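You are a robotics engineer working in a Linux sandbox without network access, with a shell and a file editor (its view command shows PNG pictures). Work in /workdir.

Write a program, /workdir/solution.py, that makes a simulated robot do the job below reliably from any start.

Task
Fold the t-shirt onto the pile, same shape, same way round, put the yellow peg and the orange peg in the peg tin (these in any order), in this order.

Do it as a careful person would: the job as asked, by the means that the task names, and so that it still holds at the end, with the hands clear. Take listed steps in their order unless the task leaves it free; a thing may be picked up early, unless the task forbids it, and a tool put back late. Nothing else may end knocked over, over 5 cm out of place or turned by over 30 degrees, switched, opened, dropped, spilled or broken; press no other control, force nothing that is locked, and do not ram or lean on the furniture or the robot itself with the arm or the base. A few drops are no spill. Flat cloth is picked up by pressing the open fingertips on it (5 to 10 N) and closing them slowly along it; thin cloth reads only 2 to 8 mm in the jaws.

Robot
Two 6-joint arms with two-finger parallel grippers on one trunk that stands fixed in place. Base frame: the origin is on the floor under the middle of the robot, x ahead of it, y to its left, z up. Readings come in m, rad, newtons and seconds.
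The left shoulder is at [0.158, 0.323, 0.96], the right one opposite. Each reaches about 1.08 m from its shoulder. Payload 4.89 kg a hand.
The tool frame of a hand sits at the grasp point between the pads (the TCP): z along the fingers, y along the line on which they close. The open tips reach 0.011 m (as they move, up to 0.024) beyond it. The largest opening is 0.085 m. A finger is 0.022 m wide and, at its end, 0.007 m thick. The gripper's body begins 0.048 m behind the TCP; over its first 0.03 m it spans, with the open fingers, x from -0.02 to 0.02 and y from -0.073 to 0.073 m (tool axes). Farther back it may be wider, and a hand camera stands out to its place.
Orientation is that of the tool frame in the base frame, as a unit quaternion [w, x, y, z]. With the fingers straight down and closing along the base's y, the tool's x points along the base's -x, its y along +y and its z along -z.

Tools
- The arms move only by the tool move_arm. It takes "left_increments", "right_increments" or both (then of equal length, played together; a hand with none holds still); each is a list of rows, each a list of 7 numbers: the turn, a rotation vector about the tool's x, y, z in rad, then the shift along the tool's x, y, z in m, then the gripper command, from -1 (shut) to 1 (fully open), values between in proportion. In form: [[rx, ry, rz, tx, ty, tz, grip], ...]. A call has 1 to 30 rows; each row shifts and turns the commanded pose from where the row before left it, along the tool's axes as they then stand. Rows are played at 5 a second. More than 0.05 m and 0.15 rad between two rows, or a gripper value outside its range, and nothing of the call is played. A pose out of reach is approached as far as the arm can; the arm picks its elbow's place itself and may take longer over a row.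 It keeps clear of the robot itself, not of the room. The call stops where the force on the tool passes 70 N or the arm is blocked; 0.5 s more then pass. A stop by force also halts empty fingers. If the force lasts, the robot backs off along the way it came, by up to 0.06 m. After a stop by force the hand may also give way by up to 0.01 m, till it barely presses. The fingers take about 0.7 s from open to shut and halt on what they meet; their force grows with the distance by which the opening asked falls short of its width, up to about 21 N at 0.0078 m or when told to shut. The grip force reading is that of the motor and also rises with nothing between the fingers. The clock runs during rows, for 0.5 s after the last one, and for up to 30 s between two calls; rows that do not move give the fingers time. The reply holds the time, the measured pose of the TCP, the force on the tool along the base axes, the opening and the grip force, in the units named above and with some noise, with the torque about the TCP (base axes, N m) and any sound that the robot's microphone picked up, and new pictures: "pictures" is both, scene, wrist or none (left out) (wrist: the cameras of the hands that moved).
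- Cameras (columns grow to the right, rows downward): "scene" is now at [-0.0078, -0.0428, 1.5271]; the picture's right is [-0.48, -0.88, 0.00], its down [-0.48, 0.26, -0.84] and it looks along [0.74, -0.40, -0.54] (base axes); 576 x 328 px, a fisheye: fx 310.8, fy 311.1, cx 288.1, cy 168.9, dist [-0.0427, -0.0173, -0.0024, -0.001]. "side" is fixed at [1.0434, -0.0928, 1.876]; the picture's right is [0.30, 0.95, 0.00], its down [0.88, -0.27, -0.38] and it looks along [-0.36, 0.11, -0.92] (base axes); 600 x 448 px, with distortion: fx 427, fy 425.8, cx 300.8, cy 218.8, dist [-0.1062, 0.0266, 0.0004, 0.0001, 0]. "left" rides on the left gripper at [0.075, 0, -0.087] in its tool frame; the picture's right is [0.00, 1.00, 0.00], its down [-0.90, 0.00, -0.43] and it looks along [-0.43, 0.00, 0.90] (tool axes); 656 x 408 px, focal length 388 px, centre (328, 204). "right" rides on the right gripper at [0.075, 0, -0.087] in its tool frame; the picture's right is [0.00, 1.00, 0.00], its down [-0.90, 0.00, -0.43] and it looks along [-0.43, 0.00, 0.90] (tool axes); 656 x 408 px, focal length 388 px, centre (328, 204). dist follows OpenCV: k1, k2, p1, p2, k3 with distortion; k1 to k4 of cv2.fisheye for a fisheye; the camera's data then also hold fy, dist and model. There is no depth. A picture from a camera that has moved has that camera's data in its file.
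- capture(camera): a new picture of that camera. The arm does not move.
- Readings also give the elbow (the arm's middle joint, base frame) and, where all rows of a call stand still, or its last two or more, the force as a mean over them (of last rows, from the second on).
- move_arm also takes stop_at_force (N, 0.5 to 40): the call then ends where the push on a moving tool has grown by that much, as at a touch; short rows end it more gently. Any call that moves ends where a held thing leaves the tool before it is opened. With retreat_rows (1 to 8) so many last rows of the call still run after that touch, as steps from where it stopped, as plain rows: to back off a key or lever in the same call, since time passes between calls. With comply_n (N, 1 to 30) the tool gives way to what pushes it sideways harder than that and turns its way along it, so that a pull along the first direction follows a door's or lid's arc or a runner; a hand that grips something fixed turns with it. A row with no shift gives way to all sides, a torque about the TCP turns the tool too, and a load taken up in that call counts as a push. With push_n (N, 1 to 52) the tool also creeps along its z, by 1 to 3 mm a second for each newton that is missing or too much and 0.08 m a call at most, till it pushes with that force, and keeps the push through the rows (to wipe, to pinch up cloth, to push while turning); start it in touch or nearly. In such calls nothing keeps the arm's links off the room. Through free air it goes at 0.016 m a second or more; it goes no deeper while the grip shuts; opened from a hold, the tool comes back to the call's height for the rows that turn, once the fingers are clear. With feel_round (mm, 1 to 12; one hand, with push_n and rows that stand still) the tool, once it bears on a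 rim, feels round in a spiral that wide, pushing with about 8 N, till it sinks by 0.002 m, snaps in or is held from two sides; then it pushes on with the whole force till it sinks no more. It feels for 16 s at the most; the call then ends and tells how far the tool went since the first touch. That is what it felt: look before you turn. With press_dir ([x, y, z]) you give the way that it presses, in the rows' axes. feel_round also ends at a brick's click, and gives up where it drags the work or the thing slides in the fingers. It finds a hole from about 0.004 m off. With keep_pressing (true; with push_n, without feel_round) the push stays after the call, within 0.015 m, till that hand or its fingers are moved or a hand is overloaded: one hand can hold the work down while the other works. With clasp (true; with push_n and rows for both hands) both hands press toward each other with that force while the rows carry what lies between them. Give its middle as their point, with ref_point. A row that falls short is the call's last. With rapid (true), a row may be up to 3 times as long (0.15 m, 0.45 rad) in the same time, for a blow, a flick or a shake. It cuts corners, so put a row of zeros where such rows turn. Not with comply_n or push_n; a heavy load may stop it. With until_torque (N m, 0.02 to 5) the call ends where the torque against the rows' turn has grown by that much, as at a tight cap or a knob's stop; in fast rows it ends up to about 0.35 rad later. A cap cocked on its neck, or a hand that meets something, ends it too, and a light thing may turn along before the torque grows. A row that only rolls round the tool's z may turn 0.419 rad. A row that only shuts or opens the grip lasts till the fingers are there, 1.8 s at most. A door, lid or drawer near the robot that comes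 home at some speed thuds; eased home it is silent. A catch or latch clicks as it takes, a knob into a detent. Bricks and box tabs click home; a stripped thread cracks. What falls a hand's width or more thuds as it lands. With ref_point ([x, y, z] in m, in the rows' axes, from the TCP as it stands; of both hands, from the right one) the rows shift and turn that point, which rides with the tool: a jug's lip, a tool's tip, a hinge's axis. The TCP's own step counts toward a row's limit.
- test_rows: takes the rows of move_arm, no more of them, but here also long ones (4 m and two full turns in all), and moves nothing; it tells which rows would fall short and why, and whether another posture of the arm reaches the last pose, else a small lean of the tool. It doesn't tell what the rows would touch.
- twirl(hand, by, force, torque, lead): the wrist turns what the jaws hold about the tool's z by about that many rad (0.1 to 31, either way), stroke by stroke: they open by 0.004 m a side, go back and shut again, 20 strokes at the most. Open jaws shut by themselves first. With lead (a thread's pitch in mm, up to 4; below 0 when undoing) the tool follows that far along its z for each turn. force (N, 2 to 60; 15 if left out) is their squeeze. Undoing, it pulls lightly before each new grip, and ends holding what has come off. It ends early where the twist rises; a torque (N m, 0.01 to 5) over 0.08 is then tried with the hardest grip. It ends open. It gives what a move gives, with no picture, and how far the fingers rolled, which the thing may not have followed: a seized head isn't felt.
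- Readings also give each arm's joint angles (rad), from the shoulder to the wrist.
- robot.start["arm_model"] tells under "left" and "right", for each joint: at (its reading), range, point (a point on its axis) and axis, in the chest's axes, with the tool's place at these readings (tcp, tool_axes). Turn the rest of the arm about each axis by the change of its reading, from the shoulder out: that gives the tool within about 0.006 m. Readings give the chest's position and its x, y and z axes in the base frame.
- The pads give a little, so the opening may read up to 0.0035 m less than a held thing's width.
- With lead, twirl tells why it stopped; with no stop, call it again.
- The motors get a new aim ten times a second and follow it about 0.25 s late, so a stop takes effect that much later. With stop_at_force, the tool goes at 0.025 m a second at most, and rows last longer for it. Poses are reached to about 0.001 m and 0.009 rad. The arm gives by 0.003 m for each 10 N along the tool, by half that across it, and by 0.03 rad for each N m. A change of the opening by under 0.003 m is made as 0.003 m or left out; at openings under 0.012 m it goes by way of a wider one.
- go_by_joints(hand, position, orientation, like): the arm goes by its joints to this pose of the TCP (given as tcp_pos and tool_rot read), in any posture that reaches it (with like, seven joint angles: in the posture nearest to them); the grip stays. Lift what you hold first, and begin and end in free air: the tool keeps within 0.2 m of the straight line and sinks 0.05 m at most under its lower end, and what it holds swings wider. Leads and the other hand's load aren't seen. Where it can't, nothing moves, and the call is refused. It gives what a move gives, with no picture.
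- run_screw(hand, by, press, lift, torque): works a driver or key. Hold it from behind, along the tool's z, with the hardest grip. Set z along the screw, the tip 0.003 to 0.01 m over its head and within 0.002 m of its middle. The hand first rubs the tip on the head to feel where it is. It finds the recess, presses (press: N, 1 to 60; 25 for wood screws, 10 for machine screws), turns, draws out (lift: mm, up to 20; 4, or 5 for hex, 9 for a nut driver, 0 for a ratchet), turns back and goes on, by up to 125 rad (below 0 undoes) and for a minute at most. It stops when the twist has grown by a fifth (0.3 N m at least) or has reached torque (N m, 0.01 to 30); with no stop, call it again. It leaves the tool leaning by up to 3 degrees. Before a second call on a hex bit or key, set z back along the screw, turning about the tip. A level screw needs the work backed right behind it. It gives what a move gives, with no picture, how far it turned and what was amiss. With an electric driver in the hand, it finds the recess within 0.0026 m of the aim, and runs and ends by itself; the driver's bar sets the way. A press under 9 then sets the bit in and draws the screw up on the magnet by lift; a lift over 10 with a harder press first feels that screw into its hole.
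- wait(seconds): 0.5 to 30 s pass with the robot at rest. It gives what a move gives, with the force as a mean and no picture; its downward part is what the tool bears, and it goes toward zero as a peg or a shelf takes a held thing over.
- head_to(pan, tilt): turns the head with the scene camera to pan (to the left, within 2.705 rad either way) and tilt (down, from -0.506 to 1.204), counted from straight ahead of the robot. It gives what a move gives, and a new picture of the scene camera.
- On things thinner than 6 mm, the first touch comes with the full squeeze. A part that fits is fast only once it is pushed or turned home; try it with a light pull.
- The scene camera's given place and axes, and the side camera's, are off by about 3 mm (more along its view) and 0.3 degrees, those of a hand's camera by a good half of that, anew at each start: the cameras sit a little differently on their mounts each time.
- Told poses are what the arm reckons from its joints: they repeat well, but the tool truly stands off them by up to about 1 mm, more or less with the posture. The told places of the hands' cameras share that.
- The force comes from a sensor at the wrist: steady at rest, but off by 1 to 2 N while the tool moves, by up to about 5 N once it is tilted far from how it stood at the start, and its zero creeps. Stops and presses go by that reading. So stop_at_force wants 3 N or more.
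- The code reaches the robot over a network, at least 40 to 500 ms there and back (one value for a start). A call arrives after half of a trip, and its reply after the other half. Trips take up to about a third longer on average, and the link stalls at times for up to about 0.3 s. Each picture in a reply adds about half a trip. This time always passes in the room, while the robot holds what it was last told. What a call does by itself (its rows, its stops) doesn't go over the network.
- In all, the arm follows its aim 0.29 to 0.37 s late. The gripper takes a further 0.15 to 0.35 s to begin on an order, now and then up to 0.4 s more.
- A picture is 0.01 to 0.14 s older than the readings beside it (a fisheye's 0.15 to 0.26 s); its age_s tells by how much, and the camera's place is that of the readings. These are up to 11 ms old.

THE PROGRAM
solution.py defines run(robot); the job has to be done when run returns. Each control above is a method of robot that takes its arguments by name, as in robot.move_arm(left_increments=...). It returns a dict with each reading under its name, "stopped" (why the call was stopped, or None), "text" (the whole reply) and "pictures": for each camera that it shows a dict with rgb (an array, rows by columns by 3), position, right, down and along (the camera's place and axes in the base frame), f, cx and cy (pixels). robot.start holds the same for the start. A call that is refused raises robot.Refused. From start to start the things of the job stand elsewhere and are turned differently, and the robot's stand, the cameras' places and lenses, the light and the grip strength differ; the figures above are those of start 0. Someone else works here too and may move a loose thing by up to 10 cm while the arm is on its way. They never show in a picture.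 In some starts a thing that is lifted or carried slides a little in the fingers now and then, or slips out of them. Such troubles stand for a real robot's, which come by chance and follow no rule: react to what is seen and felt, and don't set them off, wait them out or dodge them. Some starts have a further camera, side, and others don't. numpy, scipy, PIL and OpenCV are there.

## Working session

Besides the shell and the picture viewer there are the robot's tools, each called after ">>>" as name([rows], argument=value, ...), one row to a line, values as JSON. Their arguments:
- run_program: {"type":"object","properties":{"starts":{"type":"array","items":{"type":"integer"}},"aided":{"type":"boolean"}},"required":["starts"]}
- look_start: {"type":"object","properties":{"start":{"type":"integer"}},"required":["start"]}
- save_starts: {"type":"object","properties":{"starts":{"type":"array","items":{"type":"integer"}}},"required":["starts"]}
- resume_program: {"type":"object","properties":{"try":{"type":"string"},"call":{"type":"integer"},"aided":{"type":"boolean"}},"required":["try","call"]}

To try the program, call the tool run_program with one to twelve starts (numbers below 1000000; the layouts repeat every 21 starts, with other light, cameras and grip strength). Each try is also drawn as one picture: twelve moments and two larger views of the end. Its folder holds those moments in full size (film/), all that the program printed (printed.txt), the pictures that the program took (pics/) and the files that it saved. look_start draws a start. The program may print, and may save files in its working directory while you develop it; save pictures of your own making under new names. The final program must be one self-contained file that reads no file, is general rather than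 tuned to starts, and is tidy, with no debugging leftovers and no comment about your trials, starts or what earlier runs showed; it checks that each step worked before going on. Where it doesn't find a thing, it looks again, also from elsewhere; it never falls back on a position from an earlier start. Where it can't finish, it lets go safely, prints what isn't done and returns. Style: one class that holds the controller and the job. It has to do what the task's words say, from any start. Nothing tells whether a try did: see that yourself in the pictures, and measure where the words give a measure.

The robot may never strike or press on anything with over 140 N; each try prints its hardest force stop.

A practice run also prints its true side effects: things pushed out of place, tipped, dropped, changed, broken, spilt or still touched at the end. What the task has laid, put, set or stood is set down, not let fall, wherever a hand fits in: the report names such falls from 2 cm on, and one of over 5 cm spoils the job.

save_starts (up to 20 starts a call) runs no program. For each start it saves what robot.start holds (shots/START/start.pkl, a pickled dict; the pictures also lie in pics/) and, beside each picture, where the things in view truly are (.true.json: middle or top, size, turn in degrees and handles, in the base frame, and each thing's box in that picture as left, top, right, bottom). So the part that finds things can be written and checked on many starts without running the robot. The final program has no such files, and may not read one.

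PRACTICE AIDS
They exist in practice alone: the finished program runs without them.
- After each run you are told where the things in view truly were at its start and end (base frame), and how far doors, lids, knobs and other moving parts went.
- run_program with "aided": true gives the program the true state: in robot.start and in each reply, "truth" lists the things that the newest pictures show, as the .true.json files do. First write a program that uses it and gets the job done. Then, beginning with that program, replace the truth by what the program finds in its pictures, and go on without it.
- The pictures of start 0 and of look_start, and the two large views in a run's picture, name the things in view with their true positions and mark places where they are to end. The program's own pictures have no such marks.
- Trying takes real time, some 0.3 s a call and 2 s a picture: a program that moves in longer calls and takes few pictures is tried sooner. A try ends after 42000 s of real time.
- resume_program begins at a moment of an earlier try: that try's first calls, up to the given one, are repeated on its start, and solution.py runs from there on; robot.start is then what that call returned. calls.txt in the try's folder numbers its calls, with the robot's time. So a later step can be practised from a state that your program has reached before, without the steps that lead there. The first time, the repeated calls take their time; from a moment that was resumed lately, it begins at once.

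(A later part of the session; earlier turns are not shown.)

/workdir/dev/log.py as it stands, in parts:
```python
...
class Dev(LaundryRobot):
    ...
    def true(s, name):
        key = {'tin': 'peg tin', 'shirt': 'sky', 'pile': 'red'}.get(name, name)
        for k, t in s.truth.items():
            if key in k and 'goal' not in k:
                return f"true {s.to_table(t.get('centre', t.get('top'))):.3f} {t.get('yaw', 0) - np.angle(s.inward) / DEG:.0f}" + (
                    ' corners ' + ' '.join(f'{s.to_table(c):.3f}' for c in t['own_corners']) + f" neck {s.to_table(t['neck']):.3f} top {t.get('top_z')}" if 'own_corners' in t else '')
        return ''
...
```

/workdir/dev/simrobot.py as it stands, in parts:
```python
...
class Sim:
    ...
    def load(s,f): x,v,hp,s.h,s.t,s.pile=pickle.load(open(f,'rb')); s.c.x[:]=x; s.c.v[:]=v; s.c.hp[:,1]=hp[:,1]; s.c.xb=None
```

View /workdir/v/s.png

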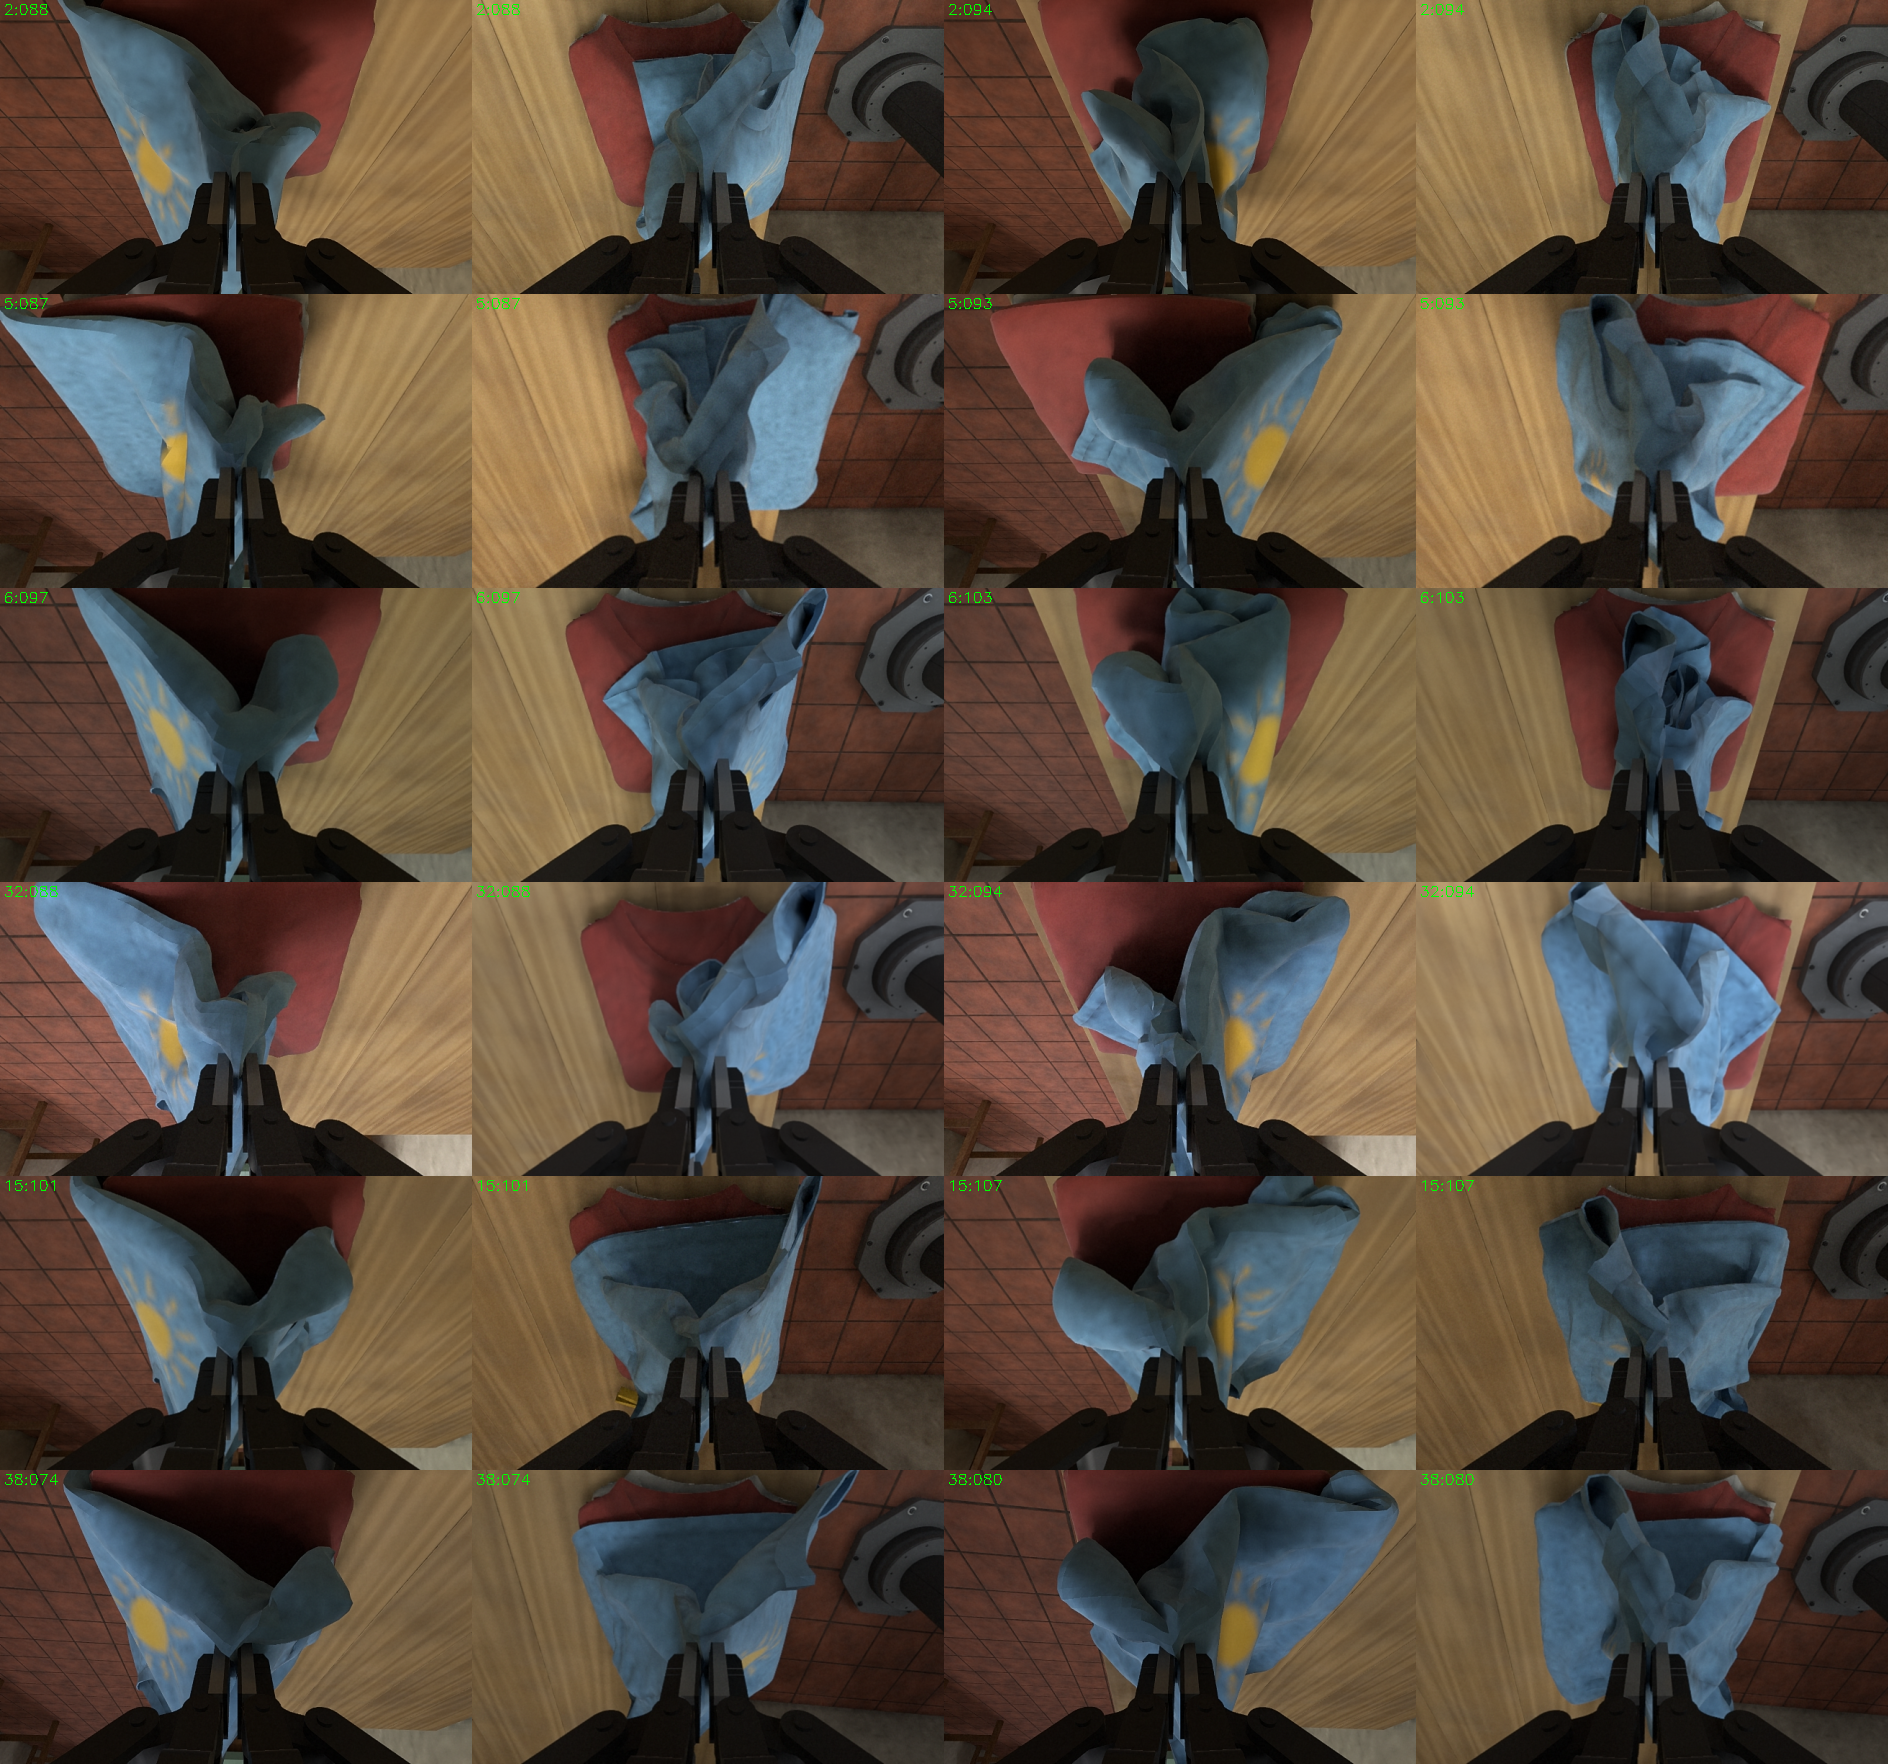

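View /workdir/runs/011_start6/film.png

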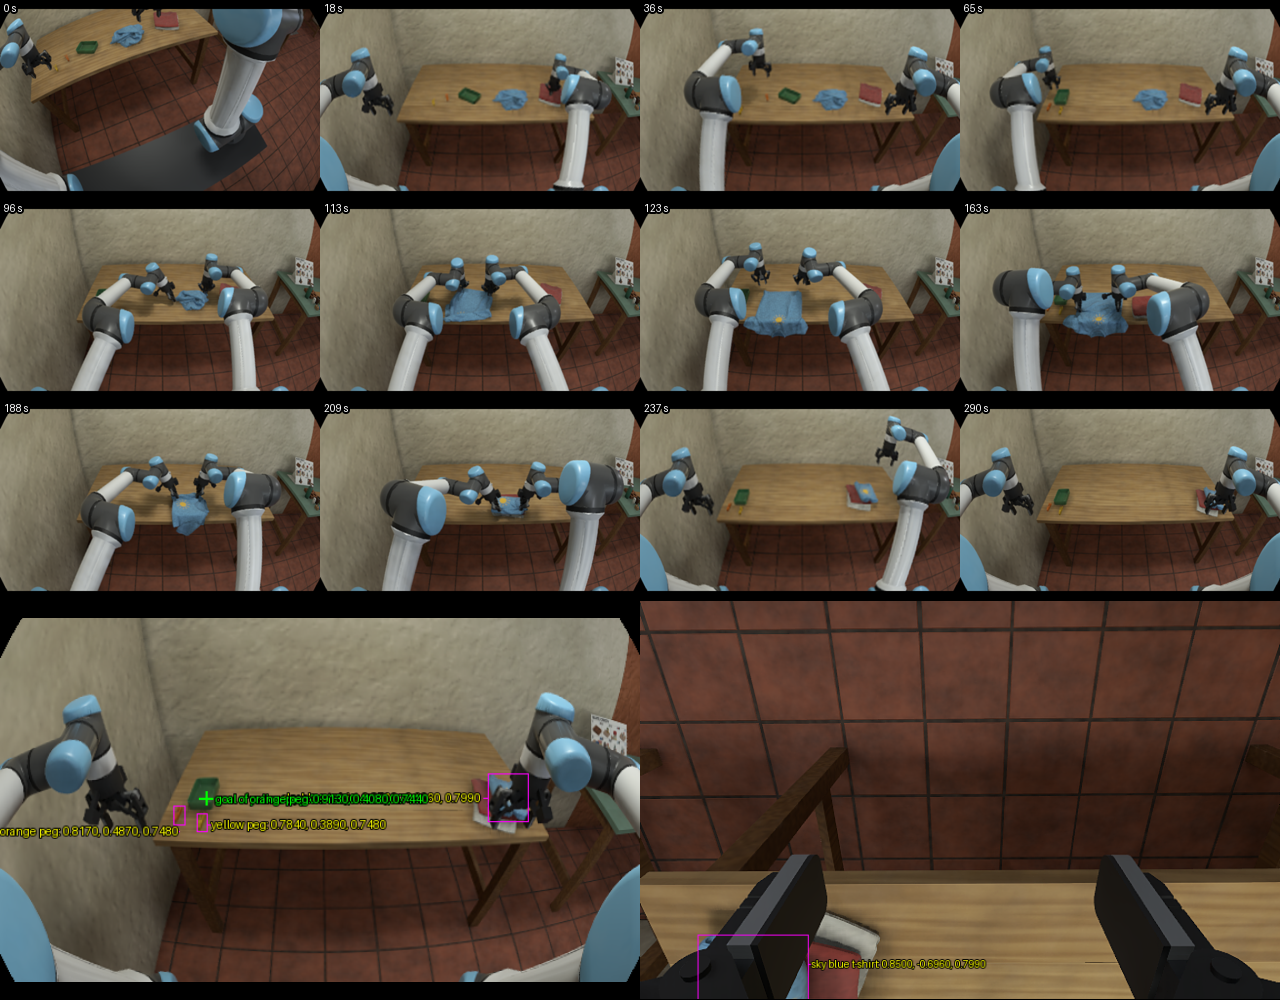

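```bash
cd /workdir && ls shots/0 shots/0/pics; python -c "
import json;[print(t) for t in json.load(open('shots/0/pics/000_scene.true.json'))]" | cut -c1-900; ls runs/011_start6/film; tail -c 2500 runs/011_start6/printed.txt | tr -s ' '
```

```text
shots/0:
pics
start.pkl

shots/0/pics:
000_left.json
000_left.png
000_left.true.json
000_right.json
000_right.png
000_right.true.json
000_scene.json
000_scene.png
000_scene.true.json
000_side.json
000_side.png
000_side.true.json
time_s
things
00_0s.png
01_18s.png
02_36s.png
03_65s.png
04_96s.png
05_113s.png
06_123s.png
07_163s.png
08_188s.png
09_209s.png
10_237s.png
11_290s.png
 
```

```bash
cd /workdir && python -c "
import json;[print(t) for t in json.load(open('shots/0/pics/000_scene.true.json'))['things']]" | cut -c1-900; for n in 2 5 32 36 7 15 38; do echo == $n; grep -E ">> (packet|see pile|push)|push_pile" runs/011_start$n/printed.txt | sed 's/own.*| red/red/' | cut -c1-150; done
```

```text
{'name': 'sky blue t-shirt', 'centre': [0.887, -0.328, 0.766], 'corners': [[0.962, -0.439, 0.747], [0.946, -0.229, 0.748], [0.787, -0.267, 0.745], [0.808, -0.389, 0.771]], 'top_z': 0.813, 'own_corners': [[0.903, -0.338, 0.741], [0.883, -0.274, 0.741], [0.87, -0.234, 0.745], [0.934, -0.414, 0.741]], 'lies_open': 0.24, 'neck': [0.914, -0.216, 0.741], 'box': [207, 186, 268, 230]}
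{'name': 'yellow peg', 'centre': [1.012, 0.033, 0.748], 'size': [0.074, 0.018, 0.016], 'yaw': 162.0, 'tilt': 0, 'foot_top_z': [0.74, 0.756], 'box': [146, 208, 153, 224]}
{'name': 'peg tin', 'top': [0.823, 0.038, 0.744], 'size': [0.13, 0.08], 'yaw': -107.0}
{'name': 'orange peg', 'centre': [0.934, 0.26, 0.748], 'size': [0.074, 0.018, 0.016], 'yaw': 30.0, 'tilt': 0, 'foot_top_z': [0.74, 0.756], 'box': [96, 237, 108, 250]}
== 2
[53 96.2|1333] >> see pile 0.231-0.567j 0.0 true 0.232-0.564j -91
[53 96.2|1334] >> push 0.231-0.567j 0 -> 0.253-0.374j -24 diff 0.23 dir 90
[54 99.2|1341] move_arm push_pile<push_pile<slide_pile 10 R r: 0.227-0.694j z0.011 F[-1.  -0.2  1.2] o0.07
[55 102.0|1356] move_arm push_pile<push_pile<slide_pile 11  r: 0.199-0.487j z0.012 F[ 0.  -0.5  0.6] o0.07
[57 104.3|1363] >> see pile 0.249-0.372j -20.7 true 0.252-0.372j -110
[57 104.3|1363] >> push 0.249-0.372j -21 -> 0.166-0.498j -64 diff 0.39 dir -90
[58 106.8|1370] move_arm push_pile<push_pile<slide_pile 8 R r: 0.319-0.264j z0.013 F[ 0.7  0.2 -0.4] o0.07
[59 110.1|1386] move_arm push_pile<push_pile<slide_pile 13  r: 0.291-0.468j z0.012 F[-0.7  0.2  0.4] o0.07
[61 112.2|1393] >> see pile 0.170-0.492j -65.3 true 0.170-0.492j -155
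[61 112.2|1393] >> push 0.170-0.492j -65 -> 0.110-0.285j -90 diff 0.21 dir -180
[62 114.7|1399] move_arm push_pile<push_pile<slide_pile 8 R r: 0.221-0.628j z0.011 F[-1.   0.3  1.8] o0.07
[63 117.8|1413] move_arm push_pile<push_pile<slide_pile 12  r: 0.101-0.430j z0.012 F[-1.  -0.5  0.8] o0.07
[65 120.3|1421] >> see pile 0.115-0.287j -90.0 true 0.112-0.285j -179
[92 195.7|4261] >> packet 0.097-0.290j 91 red true 0.113-0.285j -179 white true 0.120-0.293j -175
[92 195.7|4261] >> push 0.115-0.287j -90 -> 0.231-0.567j 0 diff 0.83 dir 0
[93 198.6|4269] move_arm push_pile<push_pile<slide_pile 10 R r: 0.110-0.141j z0.014 F[ 1.  -0.4 -0.9] o0.0703
[94 203.9|4408] move_arm push_pile<push_pile<slide_pile 19  r: 0.092-0.572j z0.024 F[13.8  2.4 19.9] o0.0731
[96 205.8|4446] >> packet 0.220-0.529j 4 red true 0.213-0.512j -87 white true 0.168-0.493j -98
[96 205.8|4446] >> see pile 0.216-0.512j 3.8 true 0.213-0.512j -87
[96 205.8|4446] >> push 0.216-0.512j 4 -> 0.231-0.567j 0 diff 0.57 dir -90
[97 209.3|4471] move_arm push_pile<push_pile<slide_pile 8 R r: 0.192-0.389j z0.015 F[-2.6 -2.4 15.4] o0.0736
[98 211.8|4534] move_arm push_pile<push_pile<slide_pile 6  r: 0.216-0.442j z0.008 F[ 1.5  0.1 -1.2] o0.0692
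[100 215.0|4548] >> packet 0.230-0.599j 175 red true 0.226-0.581j -97 white true 0.184-0.551j -108
[100 215.0|4548] >> see pile 0.229-0.581j -5.9 true 0.226-0.581j -97
[100 215.0|4548] >> push 0.229-0.581j -6 -> 0.231-0.541j -0 diff 0.24 dir 90
[101 218.6|4565] move_arm push_pile<push_pile<slide_pile 9 R r: 0.232-0.709j z0.008 F[-0.6 -0.4  1.2] o0.0703
[102 220.3|4621] move_arm push_pile<push_pile<slide_pile 5  r: 0.246-0.667j z0.008 F[-0.4  0.2  0.6] o0.0703
[104 222.6|4642] >> packet 0.229-0.562j 3 red true 0.222-0.546j -89 white true 0.184-0.534j -105
[104 222.6|4642] >> see pile 0.225-0.545j 2.7 true 0.222-0.546j -89
[104 222.6|4643] >> push 0.225-0.545j 3 -> 0.231-0.567j 0 diff 0.61 dir -90
[105 225.3|4652] move_arm push_pile<push_pile<slide_pile 9 R r: 0.208-0.421j z0.008 F[ 1.4  0.2 -1.1] o0.0703
[106 226.8|4684] move_arm push_pile<push_pile<slide_pile 4  r: 0.221-0.442j z0.008 F[ 1.4 -0.2 -1.4] o0.0703
[108 229.1|4694] >> packet 0.239-0.604j 4 red true 0.232-0.587j -88 white true 0.193-0.576j -104
[108 229.1|4694] >> see pile 0.235-0.587j 3.1 true 0.232-0.587j -88
== 5
[46 103.3|1282] >> see pile 0.200-0.456j 5.4 true 0.201-0.455j -84
[46 103.3|1282] >> push 0.200-0.456j 5 -> 0.217-0.341j -40 diff 0.85 dir 90
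[47 107.2|1290] move_arm push_pile<push_pile<slide_pile 10 R r: 0.153-0.587j z0.006 F[-0.4 -0.3 -1.1] o0.0705
[48 110.2|1304] move_arm push_pile<push_pile<slide_pile 10  r: 0.091-0.400j z0.008 F[-0.3 -0.5 -1.3] o0.0705
[50 112.6|1312] >> see pile 0.220-0.333j -36.7 true 0.219-0.335j -126
[50 112.6|1312] >> push 0.220-0.333j -37 -> 0.110-0.175j -90 diff 0.67 dir -180
[51 115.8|1320] move_arm push_pile<push_pile<slide_pile 7 R r: 0.316-0.447j z0.007 F[0.7 0.3 0.3] o0.0699
[52 120.2|1340] move_arm push_pile<push_pile<slide_pile 17  r: 0.076-0.319j z0.008 F[-0.8  0.4 -1. ] o0.0699
[54 123.2|1351] >> see pile 0.101-0.167j -79.4 true 0.097-0.168j -169
[54 123.2|1351] >> push 0.101-0.167j -79 -> 0.118-0.228j -82 diff 0.25 dir 0
[55 126.8|1372] move_arm push_pile<push_pile<slide_pile 9 R r: 0.068-0.027j z0.009 F[1.6 0.1 2.1] o0.0699
[56 129.1|1424] move_arm push_pile<push_pile<slide_pile 6  r: 0.091-0.088j z0.008 F[ 1.4 -0.4  1.4] o0.0699
[58 131.7|1445] >> see pile 0.118-0.226j -79.5 true 0.115-0.226j -170
[58 131.7|1445] >> push 0.118-0.226j -80 -> 0.110-0.175j -90 diff 0.54 dir -180
[59 135.3|1453] move_arm push_pile<push_pile<slide_pile 9 R r: 0.117-0.374j z0.007 F[-0.7  0.1 -0.9] o0.0699
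[60 137.6|1474] move_arm push_pile<push_pile<slide_pile 6  r: 0.083-0.319j z0.008 F[-0.3  0.  -1.1] o0.0699
[62 140.2|1483] >> see pile 0.109-0.171j -90.0 true 0.103-0.170j -177
[89 233.6|4420] >> packet 0.107-0.170j 90 red true 0.079-0.172j -177 white true 0.082-0.179j -179
[89 233.6|4420] >> push 0.109-0.171j -90 -> 0.120-0.237j -91 diff 0.40 dir 0
[90 237.1|4432] move_arm push_pile<push_pile<slide_pile 8 R r: 0.092-0.027j z0.008 F[1.  0.4 1.7] o0.0699
[91 239.3|4479] move_arm push_pile<push_pile<slide_pile 6  r: 0.106-0.093j z0.008 F[ 1.4 -0.1  1.4] o0.0699
[93 241.7|4491] >> packet 0.117-0.233j 88 red true 0.087-0.234j -178 white true 0.089-0.240j 180
[93 241.7|4491] >> see pile 0.118-0.234j -91.5 true 0.087-0.234j -178
[93 241.7|4491] >> push 0.118-0.234j -92 -> 0.200-0.456j 5 diff 0.84 dir 0
[94 245.6|4502] move_arm push_pile<push_pile<slide_pile 10 R r: 0.095-0.089j z0.008 F[ 1.  -0.4  1.6] o0.0705
[95 250.2|4659] move_arm push_pile<push_pile<slide_pile 17  r: 0.057-0.495j z0.006 F[ 0.9 -0.8 -0.9] o0.0699
[97 253.2|4670] >> packet 0.197-0.408j 9 red true 0.196-0.433j -78 white true 0.184-0.424j -88
[97 253.2|4670] >> see pile 0.198-0.406j 9.3 true 0.196-0.433j -78
[97 253.2|4670] >> push 0.198-0.406j 9 -> 0.200-0.456j 5 diff 0.23 dir -90
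[98 256.8|4697] move_arm push_pile<push_pile<slide_pile 9 R r: 0.192-0.279j z0.006 F[ 1.4 -0.1  2. ] o0.0699
[99 258.8|4767] move_arm push_pile<push_pile<slide_pile 5  r: 0.203-0.329j z0.007 F[ 1.6 -0.2  1.4] o0.0699
[101 261.6|4794] >> packet 0.202-0.447j 0 red true 0.199-0.477j -80 white true 0.185-0.470j -91
[101 261.6|4794] >> see pile 0.203-0.445j 0.0 true 0.199-0.477j -80
== 32
[46 88.9|1705] >> see pile 0.208-0.468j 3.2 true 0.207-0.465j -87
[46 88.9|1705] >> push 0.208-0.468j 3 -> 0.253-0.317j -21 diff 0.43 dir 90
[47 91.9|1712] move_arm push_pile<push_pile<slide_pile 10 R r: 0.184-0.598j z0.010 F[-0.7  0.5  0.7] o0.0692
[48 94.7|1724] move_arm push_pile<push_pile<slide_pile 10  r: 0.178-0.426j z0.009 F[-1.   0.5  0.1] o0.0692
[50 96.9|1731] >> see pile 0.247-0.314j -17.9 true 0.245-0.313j -108
[50 96.9|1731] >> push 0.247-0.314j -18 -> 0.166-0.442j -63 diff 0.46 dir -90
[51 99.5|1737] move_arm push_pile<push_pile<slide_pile 8 R r: 0.316-0.205j z0.008 F[-0.4  0.2  0.5] o0.0704
[52 102.9|1752] move_arm push_pile<push_pile<slide_pile 13  r: 0.293-0.414j z0.009 F[0.2 0.3 0.1] o0.0704
[54 105.0|1761] >> see pile 0.164-0.434j -65.9 true 0.161-0.432j -156
[54 105.0|1761] >> push 0.164-0.434j -66 -> 0.110-0.250j -90 diff 0.22 dir -180
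[55 107.6|1768] move_arm push_pile<push_pile<slide_pile 8 R r: 0.212-0.572j z0.009 F[-0.5  1.4  0.6] o0.07
[56 110.6|1783] move_arm push_pile<push_pile<slide_pile 11  r: 0.099-0.395j z0.008 F[-0.3  0.9 -0.1] o0.07
[58 113.2|1792] >> see pile 0.119-0.255j -90.0 true 0.114-0.253j -180
[93 209.3|4531] >> packet 0.129-0.266j 94 red true 0.114-0.253j -179 white true 0.115-0.254j -179
[93 209.3|4531] >> push 0.119-0.255j -90 -> 0.208-0.468j 3 diff 0.74 dir 0
[94 212.4|4541] move_arm push_pile<push_pile<slide_pile 10 R r: 0.087-0.110j z0.007 F[ 0.6 -0.4  0.2] o0.07
[95 216.6|4695] move_arm push_pile<push_pile<slide_pile 17  r: 0.065-0.511j z0.009 F[-0.1  0.1  0. ] o0.07
[97 218.4|4703] >> packet 0.227-0.438j 8 red true 0.209-0.444j -84 white true 0.213-0.439j -84
[97 218.4|4703] >> see pile 0.216-0.449j 4.9 true 0.209-0.444j -84
[97 218.4|4704] >> push 0.216-0.449j 5 -> 0.215-0.522j -1 diff 0.20 dir -90
[98 221.3|4736] move_arm push_pile<push_pile<slide_pile 9 R r: 0.221-0.323j z0.009 F[ 0.  -0.6  0.2] o0.0704
[99 223.3|4807] move_arm push_pile<push_pile<slide_pile 6  r: 0.232-0.397j z0.009 F[ 0.1 -0.5 -1.1] o0.0704
[101 225.6|4832] >> packet 0.217-0.517j 0 red true 0.199-0.523j -95 white true 0.201-0.526j -96
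[101 225.6|4832] >> see pile 0.205-0.526j -3.5 true 0.199-0.523j -95
[101 225.6|4832] >> push 0.205-0.526j -4 -> 0.208-0.468j 3 diff 0.12 dir 90
[102 228.5|4841] move_arm push_pile<push_pile<slide_pile 9 R r: 0.205-0.655j z0.011 F[-0.4  0.5  0.4] o0.07
[103 230.5|4871] move_arm push_pile<push_pile<slide_pile 6  r: 0.223-0.595j z0.010 F[-0.8  1.2 -1. ] o0.0704
[105 232.8|4879] >> packet 0.214-0.467j 6 red true 0.198-0.475j -86 white true 0.203-0.470j -87
[105 232.8|4879] >> see pile 0.203-0.478j 2.9 true 0.198-0.475j -86
== 36
[74 133.2|1368] >> see pile 0.186-0.582j -11.3 true 0.189-0.581j -102
[74 133.2|1368] >> push 0.186-0.582j -11 -> 0.253-0.325j -31 diff 0.27 dir 90
[75 136.0|1375] move_arm push_pile<push_pile<slide_pile 9 R r: 0.164-0.706j z0.010 F[-0.8 -1.1  1.4] o0.0696
[76 139.6|1391] move_arm push_pile<push_pile<slide_pile 14  r: 0.191-0.433j z0.009 F[-0.8 -0.8  0.6] o0.0699
[78 141.6|1398] >> see pile 0.254-0.326j -27.3 true 0.256-0.326j -117
[78 141.6|1399] >> push 0.254-0.326j -27 -> 0.110-0.205j -90 diff 0.62 dir -180
[79 144.1|1405] move_arm push_pile<push_pile<slide_pile 7 R r: 0.370-0.419j z0.009 F[-1.  -0.5  0.4] o0.0705
[80 148.4|1426] move_arm push_pile<push_pile<slide_pile 18  r: 0.081-0.349j z0.010 F[-0.2  0.   1.4] o0.0705
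[82 151.0|1434] >> see pile 0.100-0.198j -78.2 true 0.099-0.197j -168
[82 151.0|1434] >> push 0.100-0.198j -78 -> 0.177-0.192j -85 diff 0.22 dir 90
[83 153.3|1440] move_arm push_pile<push_pile<slide_pile 6 R r: -0.026-0.207j z0.009 F[-0.6 -0.8  0. ] o0.0705
[84 155.3|1448] move_arm push_pile<push_pile<slide_pile 6  r: 0.052-0.188j z0.009 F[-0.6 -0.4  0. ] o0.0705
[86 157.1|1455] >> see pile 0.177-0.185j -79.9 true 0.175-0.184j -170
[86 157.1|1455] >> push 0.177-0.185j -80 -> 0.110-0.205j -90 diff 0.48 dir -90
[87 159.6|1461] move_arm push_pile<push_pile<slide_pile 7 R r: 0.302-0.160j z0.009 F[-0.9 -1.1  0.4] o0.0705
[88 162.1|1471] move_arm push_pile<push_pile<slide_pile 9  r: 0.238-0.202j z0.009 F[-1.   0.2 -0.1] o0.0705
[90 164.1|1478] >> see pile 0.107-0.200j -90.9 true 0.106-0.199j 179
[117 229.4|3477] >> packet 0.119-0.203j 91 red true 0.110-0.199j 179 white true 0.112-0.212j 177
[117 229.4|3477] >> push 0.107-0.200j -91 -> 0.197-0.443j -10 diff 0.68 dir 0
[118 232.4|3485] move_arm push_pile<push_pile<slide_pile 10 R r: 0.093-0.052j z0.008 F[-0.3  1.1 -0.1] o0.0705
[119 236.6|3612] move_arm push_pile<push_pile<slide_pile 17  r: 0.053-0.434j z0.010 F[-1.  -0.6 -0.4] o0.0705
[121 238.5|3618] >> packet 0.209-0.423j 169 red true 0.200-0.421j -101 white true 0.207-0.419j -105
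[121 238.5|3618] >> see pile 0.204-0.434j -13.2 true 0.200-0.421j -101
[121 238.5|3618] >> push 0.204-0.434j -13 -> 0.186-0.582j -11 diff 0.22 dir -90
[122 241.3|3624] move_arm push_pile<push_pile<slide_pile 9 R r: 0.226-0.307j z0.009 F[-0.8  0.2  0.1] o0.0699
[123 243.9|3690] move_arm push_pile<push_pile<slide_pile 9  r: 0.204-0.455j z0.009 F[-0.1  0.7 -0.4] o0.0699
[125 246.2|3697] >> packet 0.186-0.581j 172 red true 0.179-0.578j -98 white true 0.187-0.579j -102
[125 246.2|3697] >> see pile 0.181-0.592j -9.7 true 0.179-0.578j -98
== 7
[56 97.2|1178] >> see pile 0.230-0.539j -3.8 true 0.231-0.540j -95
[56 97.2|1178] >> push 0.230-0.539j -4 -> 0.276-0.413j -18 diff 0.39 dir 90
[57 100.1|1186] move_arm push_pile<push_pile<slide_pile 9 R r: 0.194-0.663j z0.009 F[-1.  -0.4 -1.5] o0.0699
[58 102.8|1199] move_arm push_pile<push_pile<slide_pile 9  r: 0.211-0.525j z0.010 F[-1.3 -0.3 -1. ] o0.0699
[60 105.0|1207] >> see pile 0.267-0.407j -14.3 true 0.269-0.409j -104
[60 105.0|1207] >> push 0.267-0.407j -14 -> 0.273-0.374j -20 diff 0.29 dir 90
[61 107.7|1215] move_arm push_pile<push_pile<slide_pile 8 R r: 0.228-0.528j z0.010 F[-1.3 -0.7 -1.3] o0.0699
[62 109.5|1224] move_arm push_pile<push_pile<slide_pile 5  r: 0.224-0.490j z0.010 F[-0.9 -0.9 -1.4] o0.0705
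[64 111.8|1232] >> see pile 0.269-0.372j -15.3 true 0.272-0.374j -106
[64 111.8|1232] >> push 0.269-0.372j -15 -> 0.110-0.250j -90 diff 0.94 dir -180
[65 114.3|1239] move_arm push_pile<push_pile<slide_pile 7 R r: 0.399-0.451j z0.009 F[-1.6 -1.3  2.8] o0.0699
[66 119.0|1264] move_arm push_pile<push_pile<slide_pile 20  r: 0.071-0.395j z0.010 F[-1.4  0.6 -1.2] o0.0699
[68 121.6|1274] >> see pile 0.093-0.243j -77.0 true 0.092-0.246j -167
[68 121.6|1274] >> push 0.093-0.243j -77 -> 0.113-0.365j -91 diff 0.23 dir 0
[69 124.5|1297] move_arm push_pile<push_pile<slide_pile 9 R r: 0.074-0.099j z0.010 F[-0.5  0.9  3.4] o0.0699
[70 126.9|1358] move_arm push_pile<push_pile<slide_pile 8  r: 0.127-0.221j z0.010 F[0.1 0.3 2.9] o0.0699
[72 129.2|1378] >> see pile 0.117-0.361j -89.5 true 0.114-0.362j -177
[72 129.2|1378] >> push 0.117-0.361j -90 -> 0.110-0.250j -90 diff 0.15 dir -180
[73 132.1|1385] move_arm push_pile<push_pile<slide_pile 9 R r: 0.124-0.506j z0.009 F[-0.8 -0.4 -1.5] o0.0699
[74 134.4|1415] move_arm push_pile<push_pile<slide_pile 7  r: 0.116-0.395j z0.010 F[-1.3  0.4 -1.6] o0.0699
[76 136.9|1424] >> see pile 0.112-0.249j -88.3 true 0.109-0.252j -178
[103 215.0|3737] >> packet 0.123-0.243j 90 red true 0.109-0.252j -178 white true 0.108-0.259j -179
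[103 215.0|3737] >> push 0.112-0.249j -88 -> 0.230-0.539j -4 diff 0.82 dir 0
[104 218.1|3744] move_arm push_pile<push_pile<slide_pile 10 R r: 0.107-0.103j z0.011 F[0.2 0.8 3. ] o0.0696
[105 222.7|3863] move_arm push_pile<push_pile<slide_pile 19  r: 0.089-0.531j z0.023 F[14.3  0.9 28. ] o0.0723
[107 224.7|3902] >> packet 0.212-0.462j 3 red true 0.212-0.475j -86 white true 0.187-0.471j -97
[107 224.7|3902] >> see pile 0.218-0.474j 5.0 true 0.212-0.475j -86
[107 224.7|3903] >> push 0.218-0.474j 5 -> 0.230-0.539j -4 diff 0.40 dir -90
[108 227.6|3923] move_arm push_pile<push_pile<slide_pile 9 R r: 0.206-0.347j z0.010 F[0.3 1.  3.2] o0.0699
[109 229.7|3988] move_arm push_pile<push_pile<slide_pile 6  r: 0.238-0.412j z0.010 F[0.6 1.2 2.7] o0.0699
[111 232.1|4001] >> packet 0.226-0.531j 178 red true 0.226-0.546j -91 white true 0.201-0.542j -102
[111 232.1|4001] >> see pile 0.232-0.543j 0.2 true 0.226-0.546j -91
== 15
[62 118.1|1540] >> see pile 0.184-0.579j -11.3 true 0.188-0.580j -102
[62 118.1|1540] >> push 0.184-0.579j -11 -> 0.253-0.320j -31 diff 0.26 dir 90
[63 120.9|1548] move_arm push_pile<push_pile<slide_pile 9 R r: 0.162-0.703j z0.008 F[-0.2 -0.4  0.4] o0.0699
[64 124.3|1563] move_arm push_pile<push_pile<slide_pile 14  r: 0.191-0.428j z0.009 F[-0.5  0.3  0.5] o0.0699
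[66 127.1|1573] >> see pile 0.252-0.316j -27.8 true 0.256-0.317j -118
[66 127.1|1573] >> push 0.252-0.316j -28 -> 0.110-0.200j -90 diff 0.65 dir -180
[67 129.4|1579] move_arm push_pile<push_pile<slide_pile 7 R r: 0.367-0.409j z0.010 F[0.1 0.1 1.3] o0.0699
[68 133.7|1601] move_arm push_pile<push_pile<slide_pile 18  r: 0.080-0.345j z0.009 F[-0.1  1.1  0.4] o0.0699
[70 136.1|1609] >> see pile 0.095-0.190j -78.5 true 0.097-0.190j -169
[70 136.1|1609] >> push 0.095-0.190j -79 -> 0.113-0.314j -91 diff 0.20 dir 0
[71 138.9|1627] move_arm push_pile<push_pile<slide_pile 9 R r: 0.075-0.045j z0.009 F[0.1 0.9 1. ] o0.0699
[72 141.1|1663] move_arm push_pile<push_pile<slide_pile 8  r: 0.125-0.169j z0.008 F[-0.3  0.2  0.5] o0.0699
[74 143.6|1671] >> see pile 0.120-0.312j -84.8 true 0.122-0.313j -175
[74 143.6|1671] >> push 0.120-0.312j -85 -> 0.110-0.200j -90 diff 0.10 dir -180
[75 146.3|1676] move_arm push_pile<push_pile<slide_pile 9 R r: 0.131-0.456j z0.008 F[ 0.  -0.4  0.3] o0.0699
[76 148.6|1684] move_arm push_pile<push_pile<slide_pile 8  r: 0.107-0.345j z0.009 F[-0.5  0.6  0.6] o0.0699
[78 150.8|1691] >> see pile 0.109-0.201j -90.0 true 0.108-0.201j -179
[105 214.1|3565] >> packet 0.096-0.200j 3 red true 0.108-0.201j -179 white true 0.108-0.201j 179
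[105 214.1|3565] >> push 0.109-0.201j -90 -> 0.119-0.372j -93 diff 0.20 dir 0
[106 216.6|3571] move_arm push_pile<push_pile<slide_pile 8 R r: 0.101-0.055j z0.009 F[-0.5  0.4  1.1] o0.0705
[107 219.1|3640] move_arm push_pile<push_pile<slide_pile 9  r: 0.119-0.225j z0.009 F[-0.9  0.1  1.2] o0.0693
[109 222.2|3667] >> packet 0.115-0.371j 9 red true 0.132-0.371j -172 white true 0.140-0.364j -174
[109 222.2|3667] >> see pile 0.128-0.371j -84.6 true 0.132-0.371j -172
[109 222.2|3667] >> push 0.128-0.371j -85 -> 0.184-0.579j -11 diff 0.93 dir 0
[110 224.9|3674] move_arm push_pile<push_pile<slide_pile 9 R r: 0.103-0.226j z0.009 F[-0.5  0.5  1.9] o0.0699
[111 228.6|3782] move_arm push_pile<push_pile<slide_pile 15  r: 0.039-0.560j z0.008 F[0.  0.2 1.2] o0.0699
[113 230.3|3799] >> packet 0.193-0.570j 168 red true 0.200-0.558j -102 white true 0.193-0.558j -104
[113 230.3|3799] >> see pile 0.198-0.558j -15.2 true 0.200-0.558j -102
[113 230.3|3799] >> push 0.198-0.558j -15 -> 0.184-0.579j -11 diff 0.87 dir -90
[114 233.1|3806] move_arm push_pile<push_pile<slide_pile 9 R r: 0.246-0.440j z0.009 F[-0.8 -0.2  1.1] o0.0699
[115 234.8|3842] move_arm push_pile<push_pile<slide_pile 5  r: 0.224-0.458j z0.008 F[-0.5 -0.2  0.9] o0.0699
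[117 237.2|3881] >> packet 0.177-0.590j 167 red true 0.184-0.582j -102 white true 0.177-0.582j -104
[117 237.2|3881] >> see pile 0.182-0.578j -15.7 true 0.184-0.582j -102
== 38
[42 79.3|1167] >> see pile 0.241-0.385j 0.0 true 0.244-0.383j -89
[42 79.3|1167] >> push 0.241-0.385j 0 -> 0.105-0.375j -29 diff 0.40 dir -180
[43 81.6|1173] move_arm push_pile<push_pile<slide_pile 7 R r: 0.387-0.403j z0.011 F[1.  1.1 1.3] o0.0703
[44 85.3|1190] move_arm push_pile<push_pile<slide_pile 15  r: 0.224-0.462j z0.011 F[-0.9  0.7 -0.6] o0.0703
[46 87.3|1198] >> see pile 0.095-0.368j -26.2 true 0.096-0.368j -116
[46 87.3|1198] >> push 0.095-0.368j -26 -> 0.224-0.455j -51 diff 0.33 dir 0
[47 89.4|1206] move_arm push_pile<push_pile<slide_pile 6 R r: -0.028-0.289j z0.009 F[0.9 0.8 1.4] o0.0703
[48 92.1|1219] move_arm push_pile<push_pile<slide_pile 10  r: 0.146-0.332j z0.010 F[1.8 0.2 0.1] o0.0703
[50 94.0|1226] >> see pile 0.223-0.453j -45.6 true 0.225-0.451j -136
[50 94.0|1226] >> push 0.223-0.453j -46 -> 0.110-0.210j -90 diff 0.41 dir -180
[51 96.3|1233] move_arm push_pile<push_pile<slide_pile 7 R r: 0.311-0.572j z0.010 F[0.7 0.1 0.4] o0.0703
[52 100.8|1256] move_arm push_pile<push_pile<slide_pile 19  r: 0.089-0.356j z0.010 F[-1.7  0.6 -0.2] o0.0703
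[54 103.2|1265] >> see pile 0.108-0.209j -83.2 true 0.107-0.207j -174
[81 170.1|3240] >> packet 0.115-0.209j 6 red true 0.112-0.206j -175 white true 0.107-0.217j -178
[81 170.1|3240] >> push 0.108-0.209j -83 -> 0.181-0.501j -36 diff 0.66 dir 0
[82 172.9|3248] move_arm push_pile<push_pile<slide_pile 10 R r: 0.096-0.062j z0.010 F[1.2 0.4 0.3] o0.0703
[83 176.9|3366] move_arm push_pile<push_pile<slide_pile 16  r: 0.067-0.410j z0.010 F[0.6 0.1 1.1] o0.0703
[85 178.7|3382] >> packet 0.213-0.469j 63 red true 0.208-0.463j -116 white true 0.190-0.448j -123
[85 178.7|3382] >> see pile 0.209-0.475j -25.9 true 0.208-0.463j -116
[85 178.7|3382] >> push 0.209-0.475j -26 -> 0.241-0.385j 0 diff 0.42 dir 90
[86 181.2|3389] move_arm push_pile<push_pile<slide_pile 8 R r: 0.181-0.602j z0.009 F[-1.3 -0.1  0.2] o0.0701
[87 183.8|3459] move_arm push_pile<push_pile<slide_pile 10  r: 0.271-0.511j z0.010 F[-0.6  0.8  0.1] o0.0701
[89 186.2|3469] >> packet 0.237-0.386j 179 red true 0.232-0.385j -90 white true 0.214-0.389j -99
[89 186.2|3469] >> see pile 0.236-0.393j -0.2 true 0.232-0.385j -90
```

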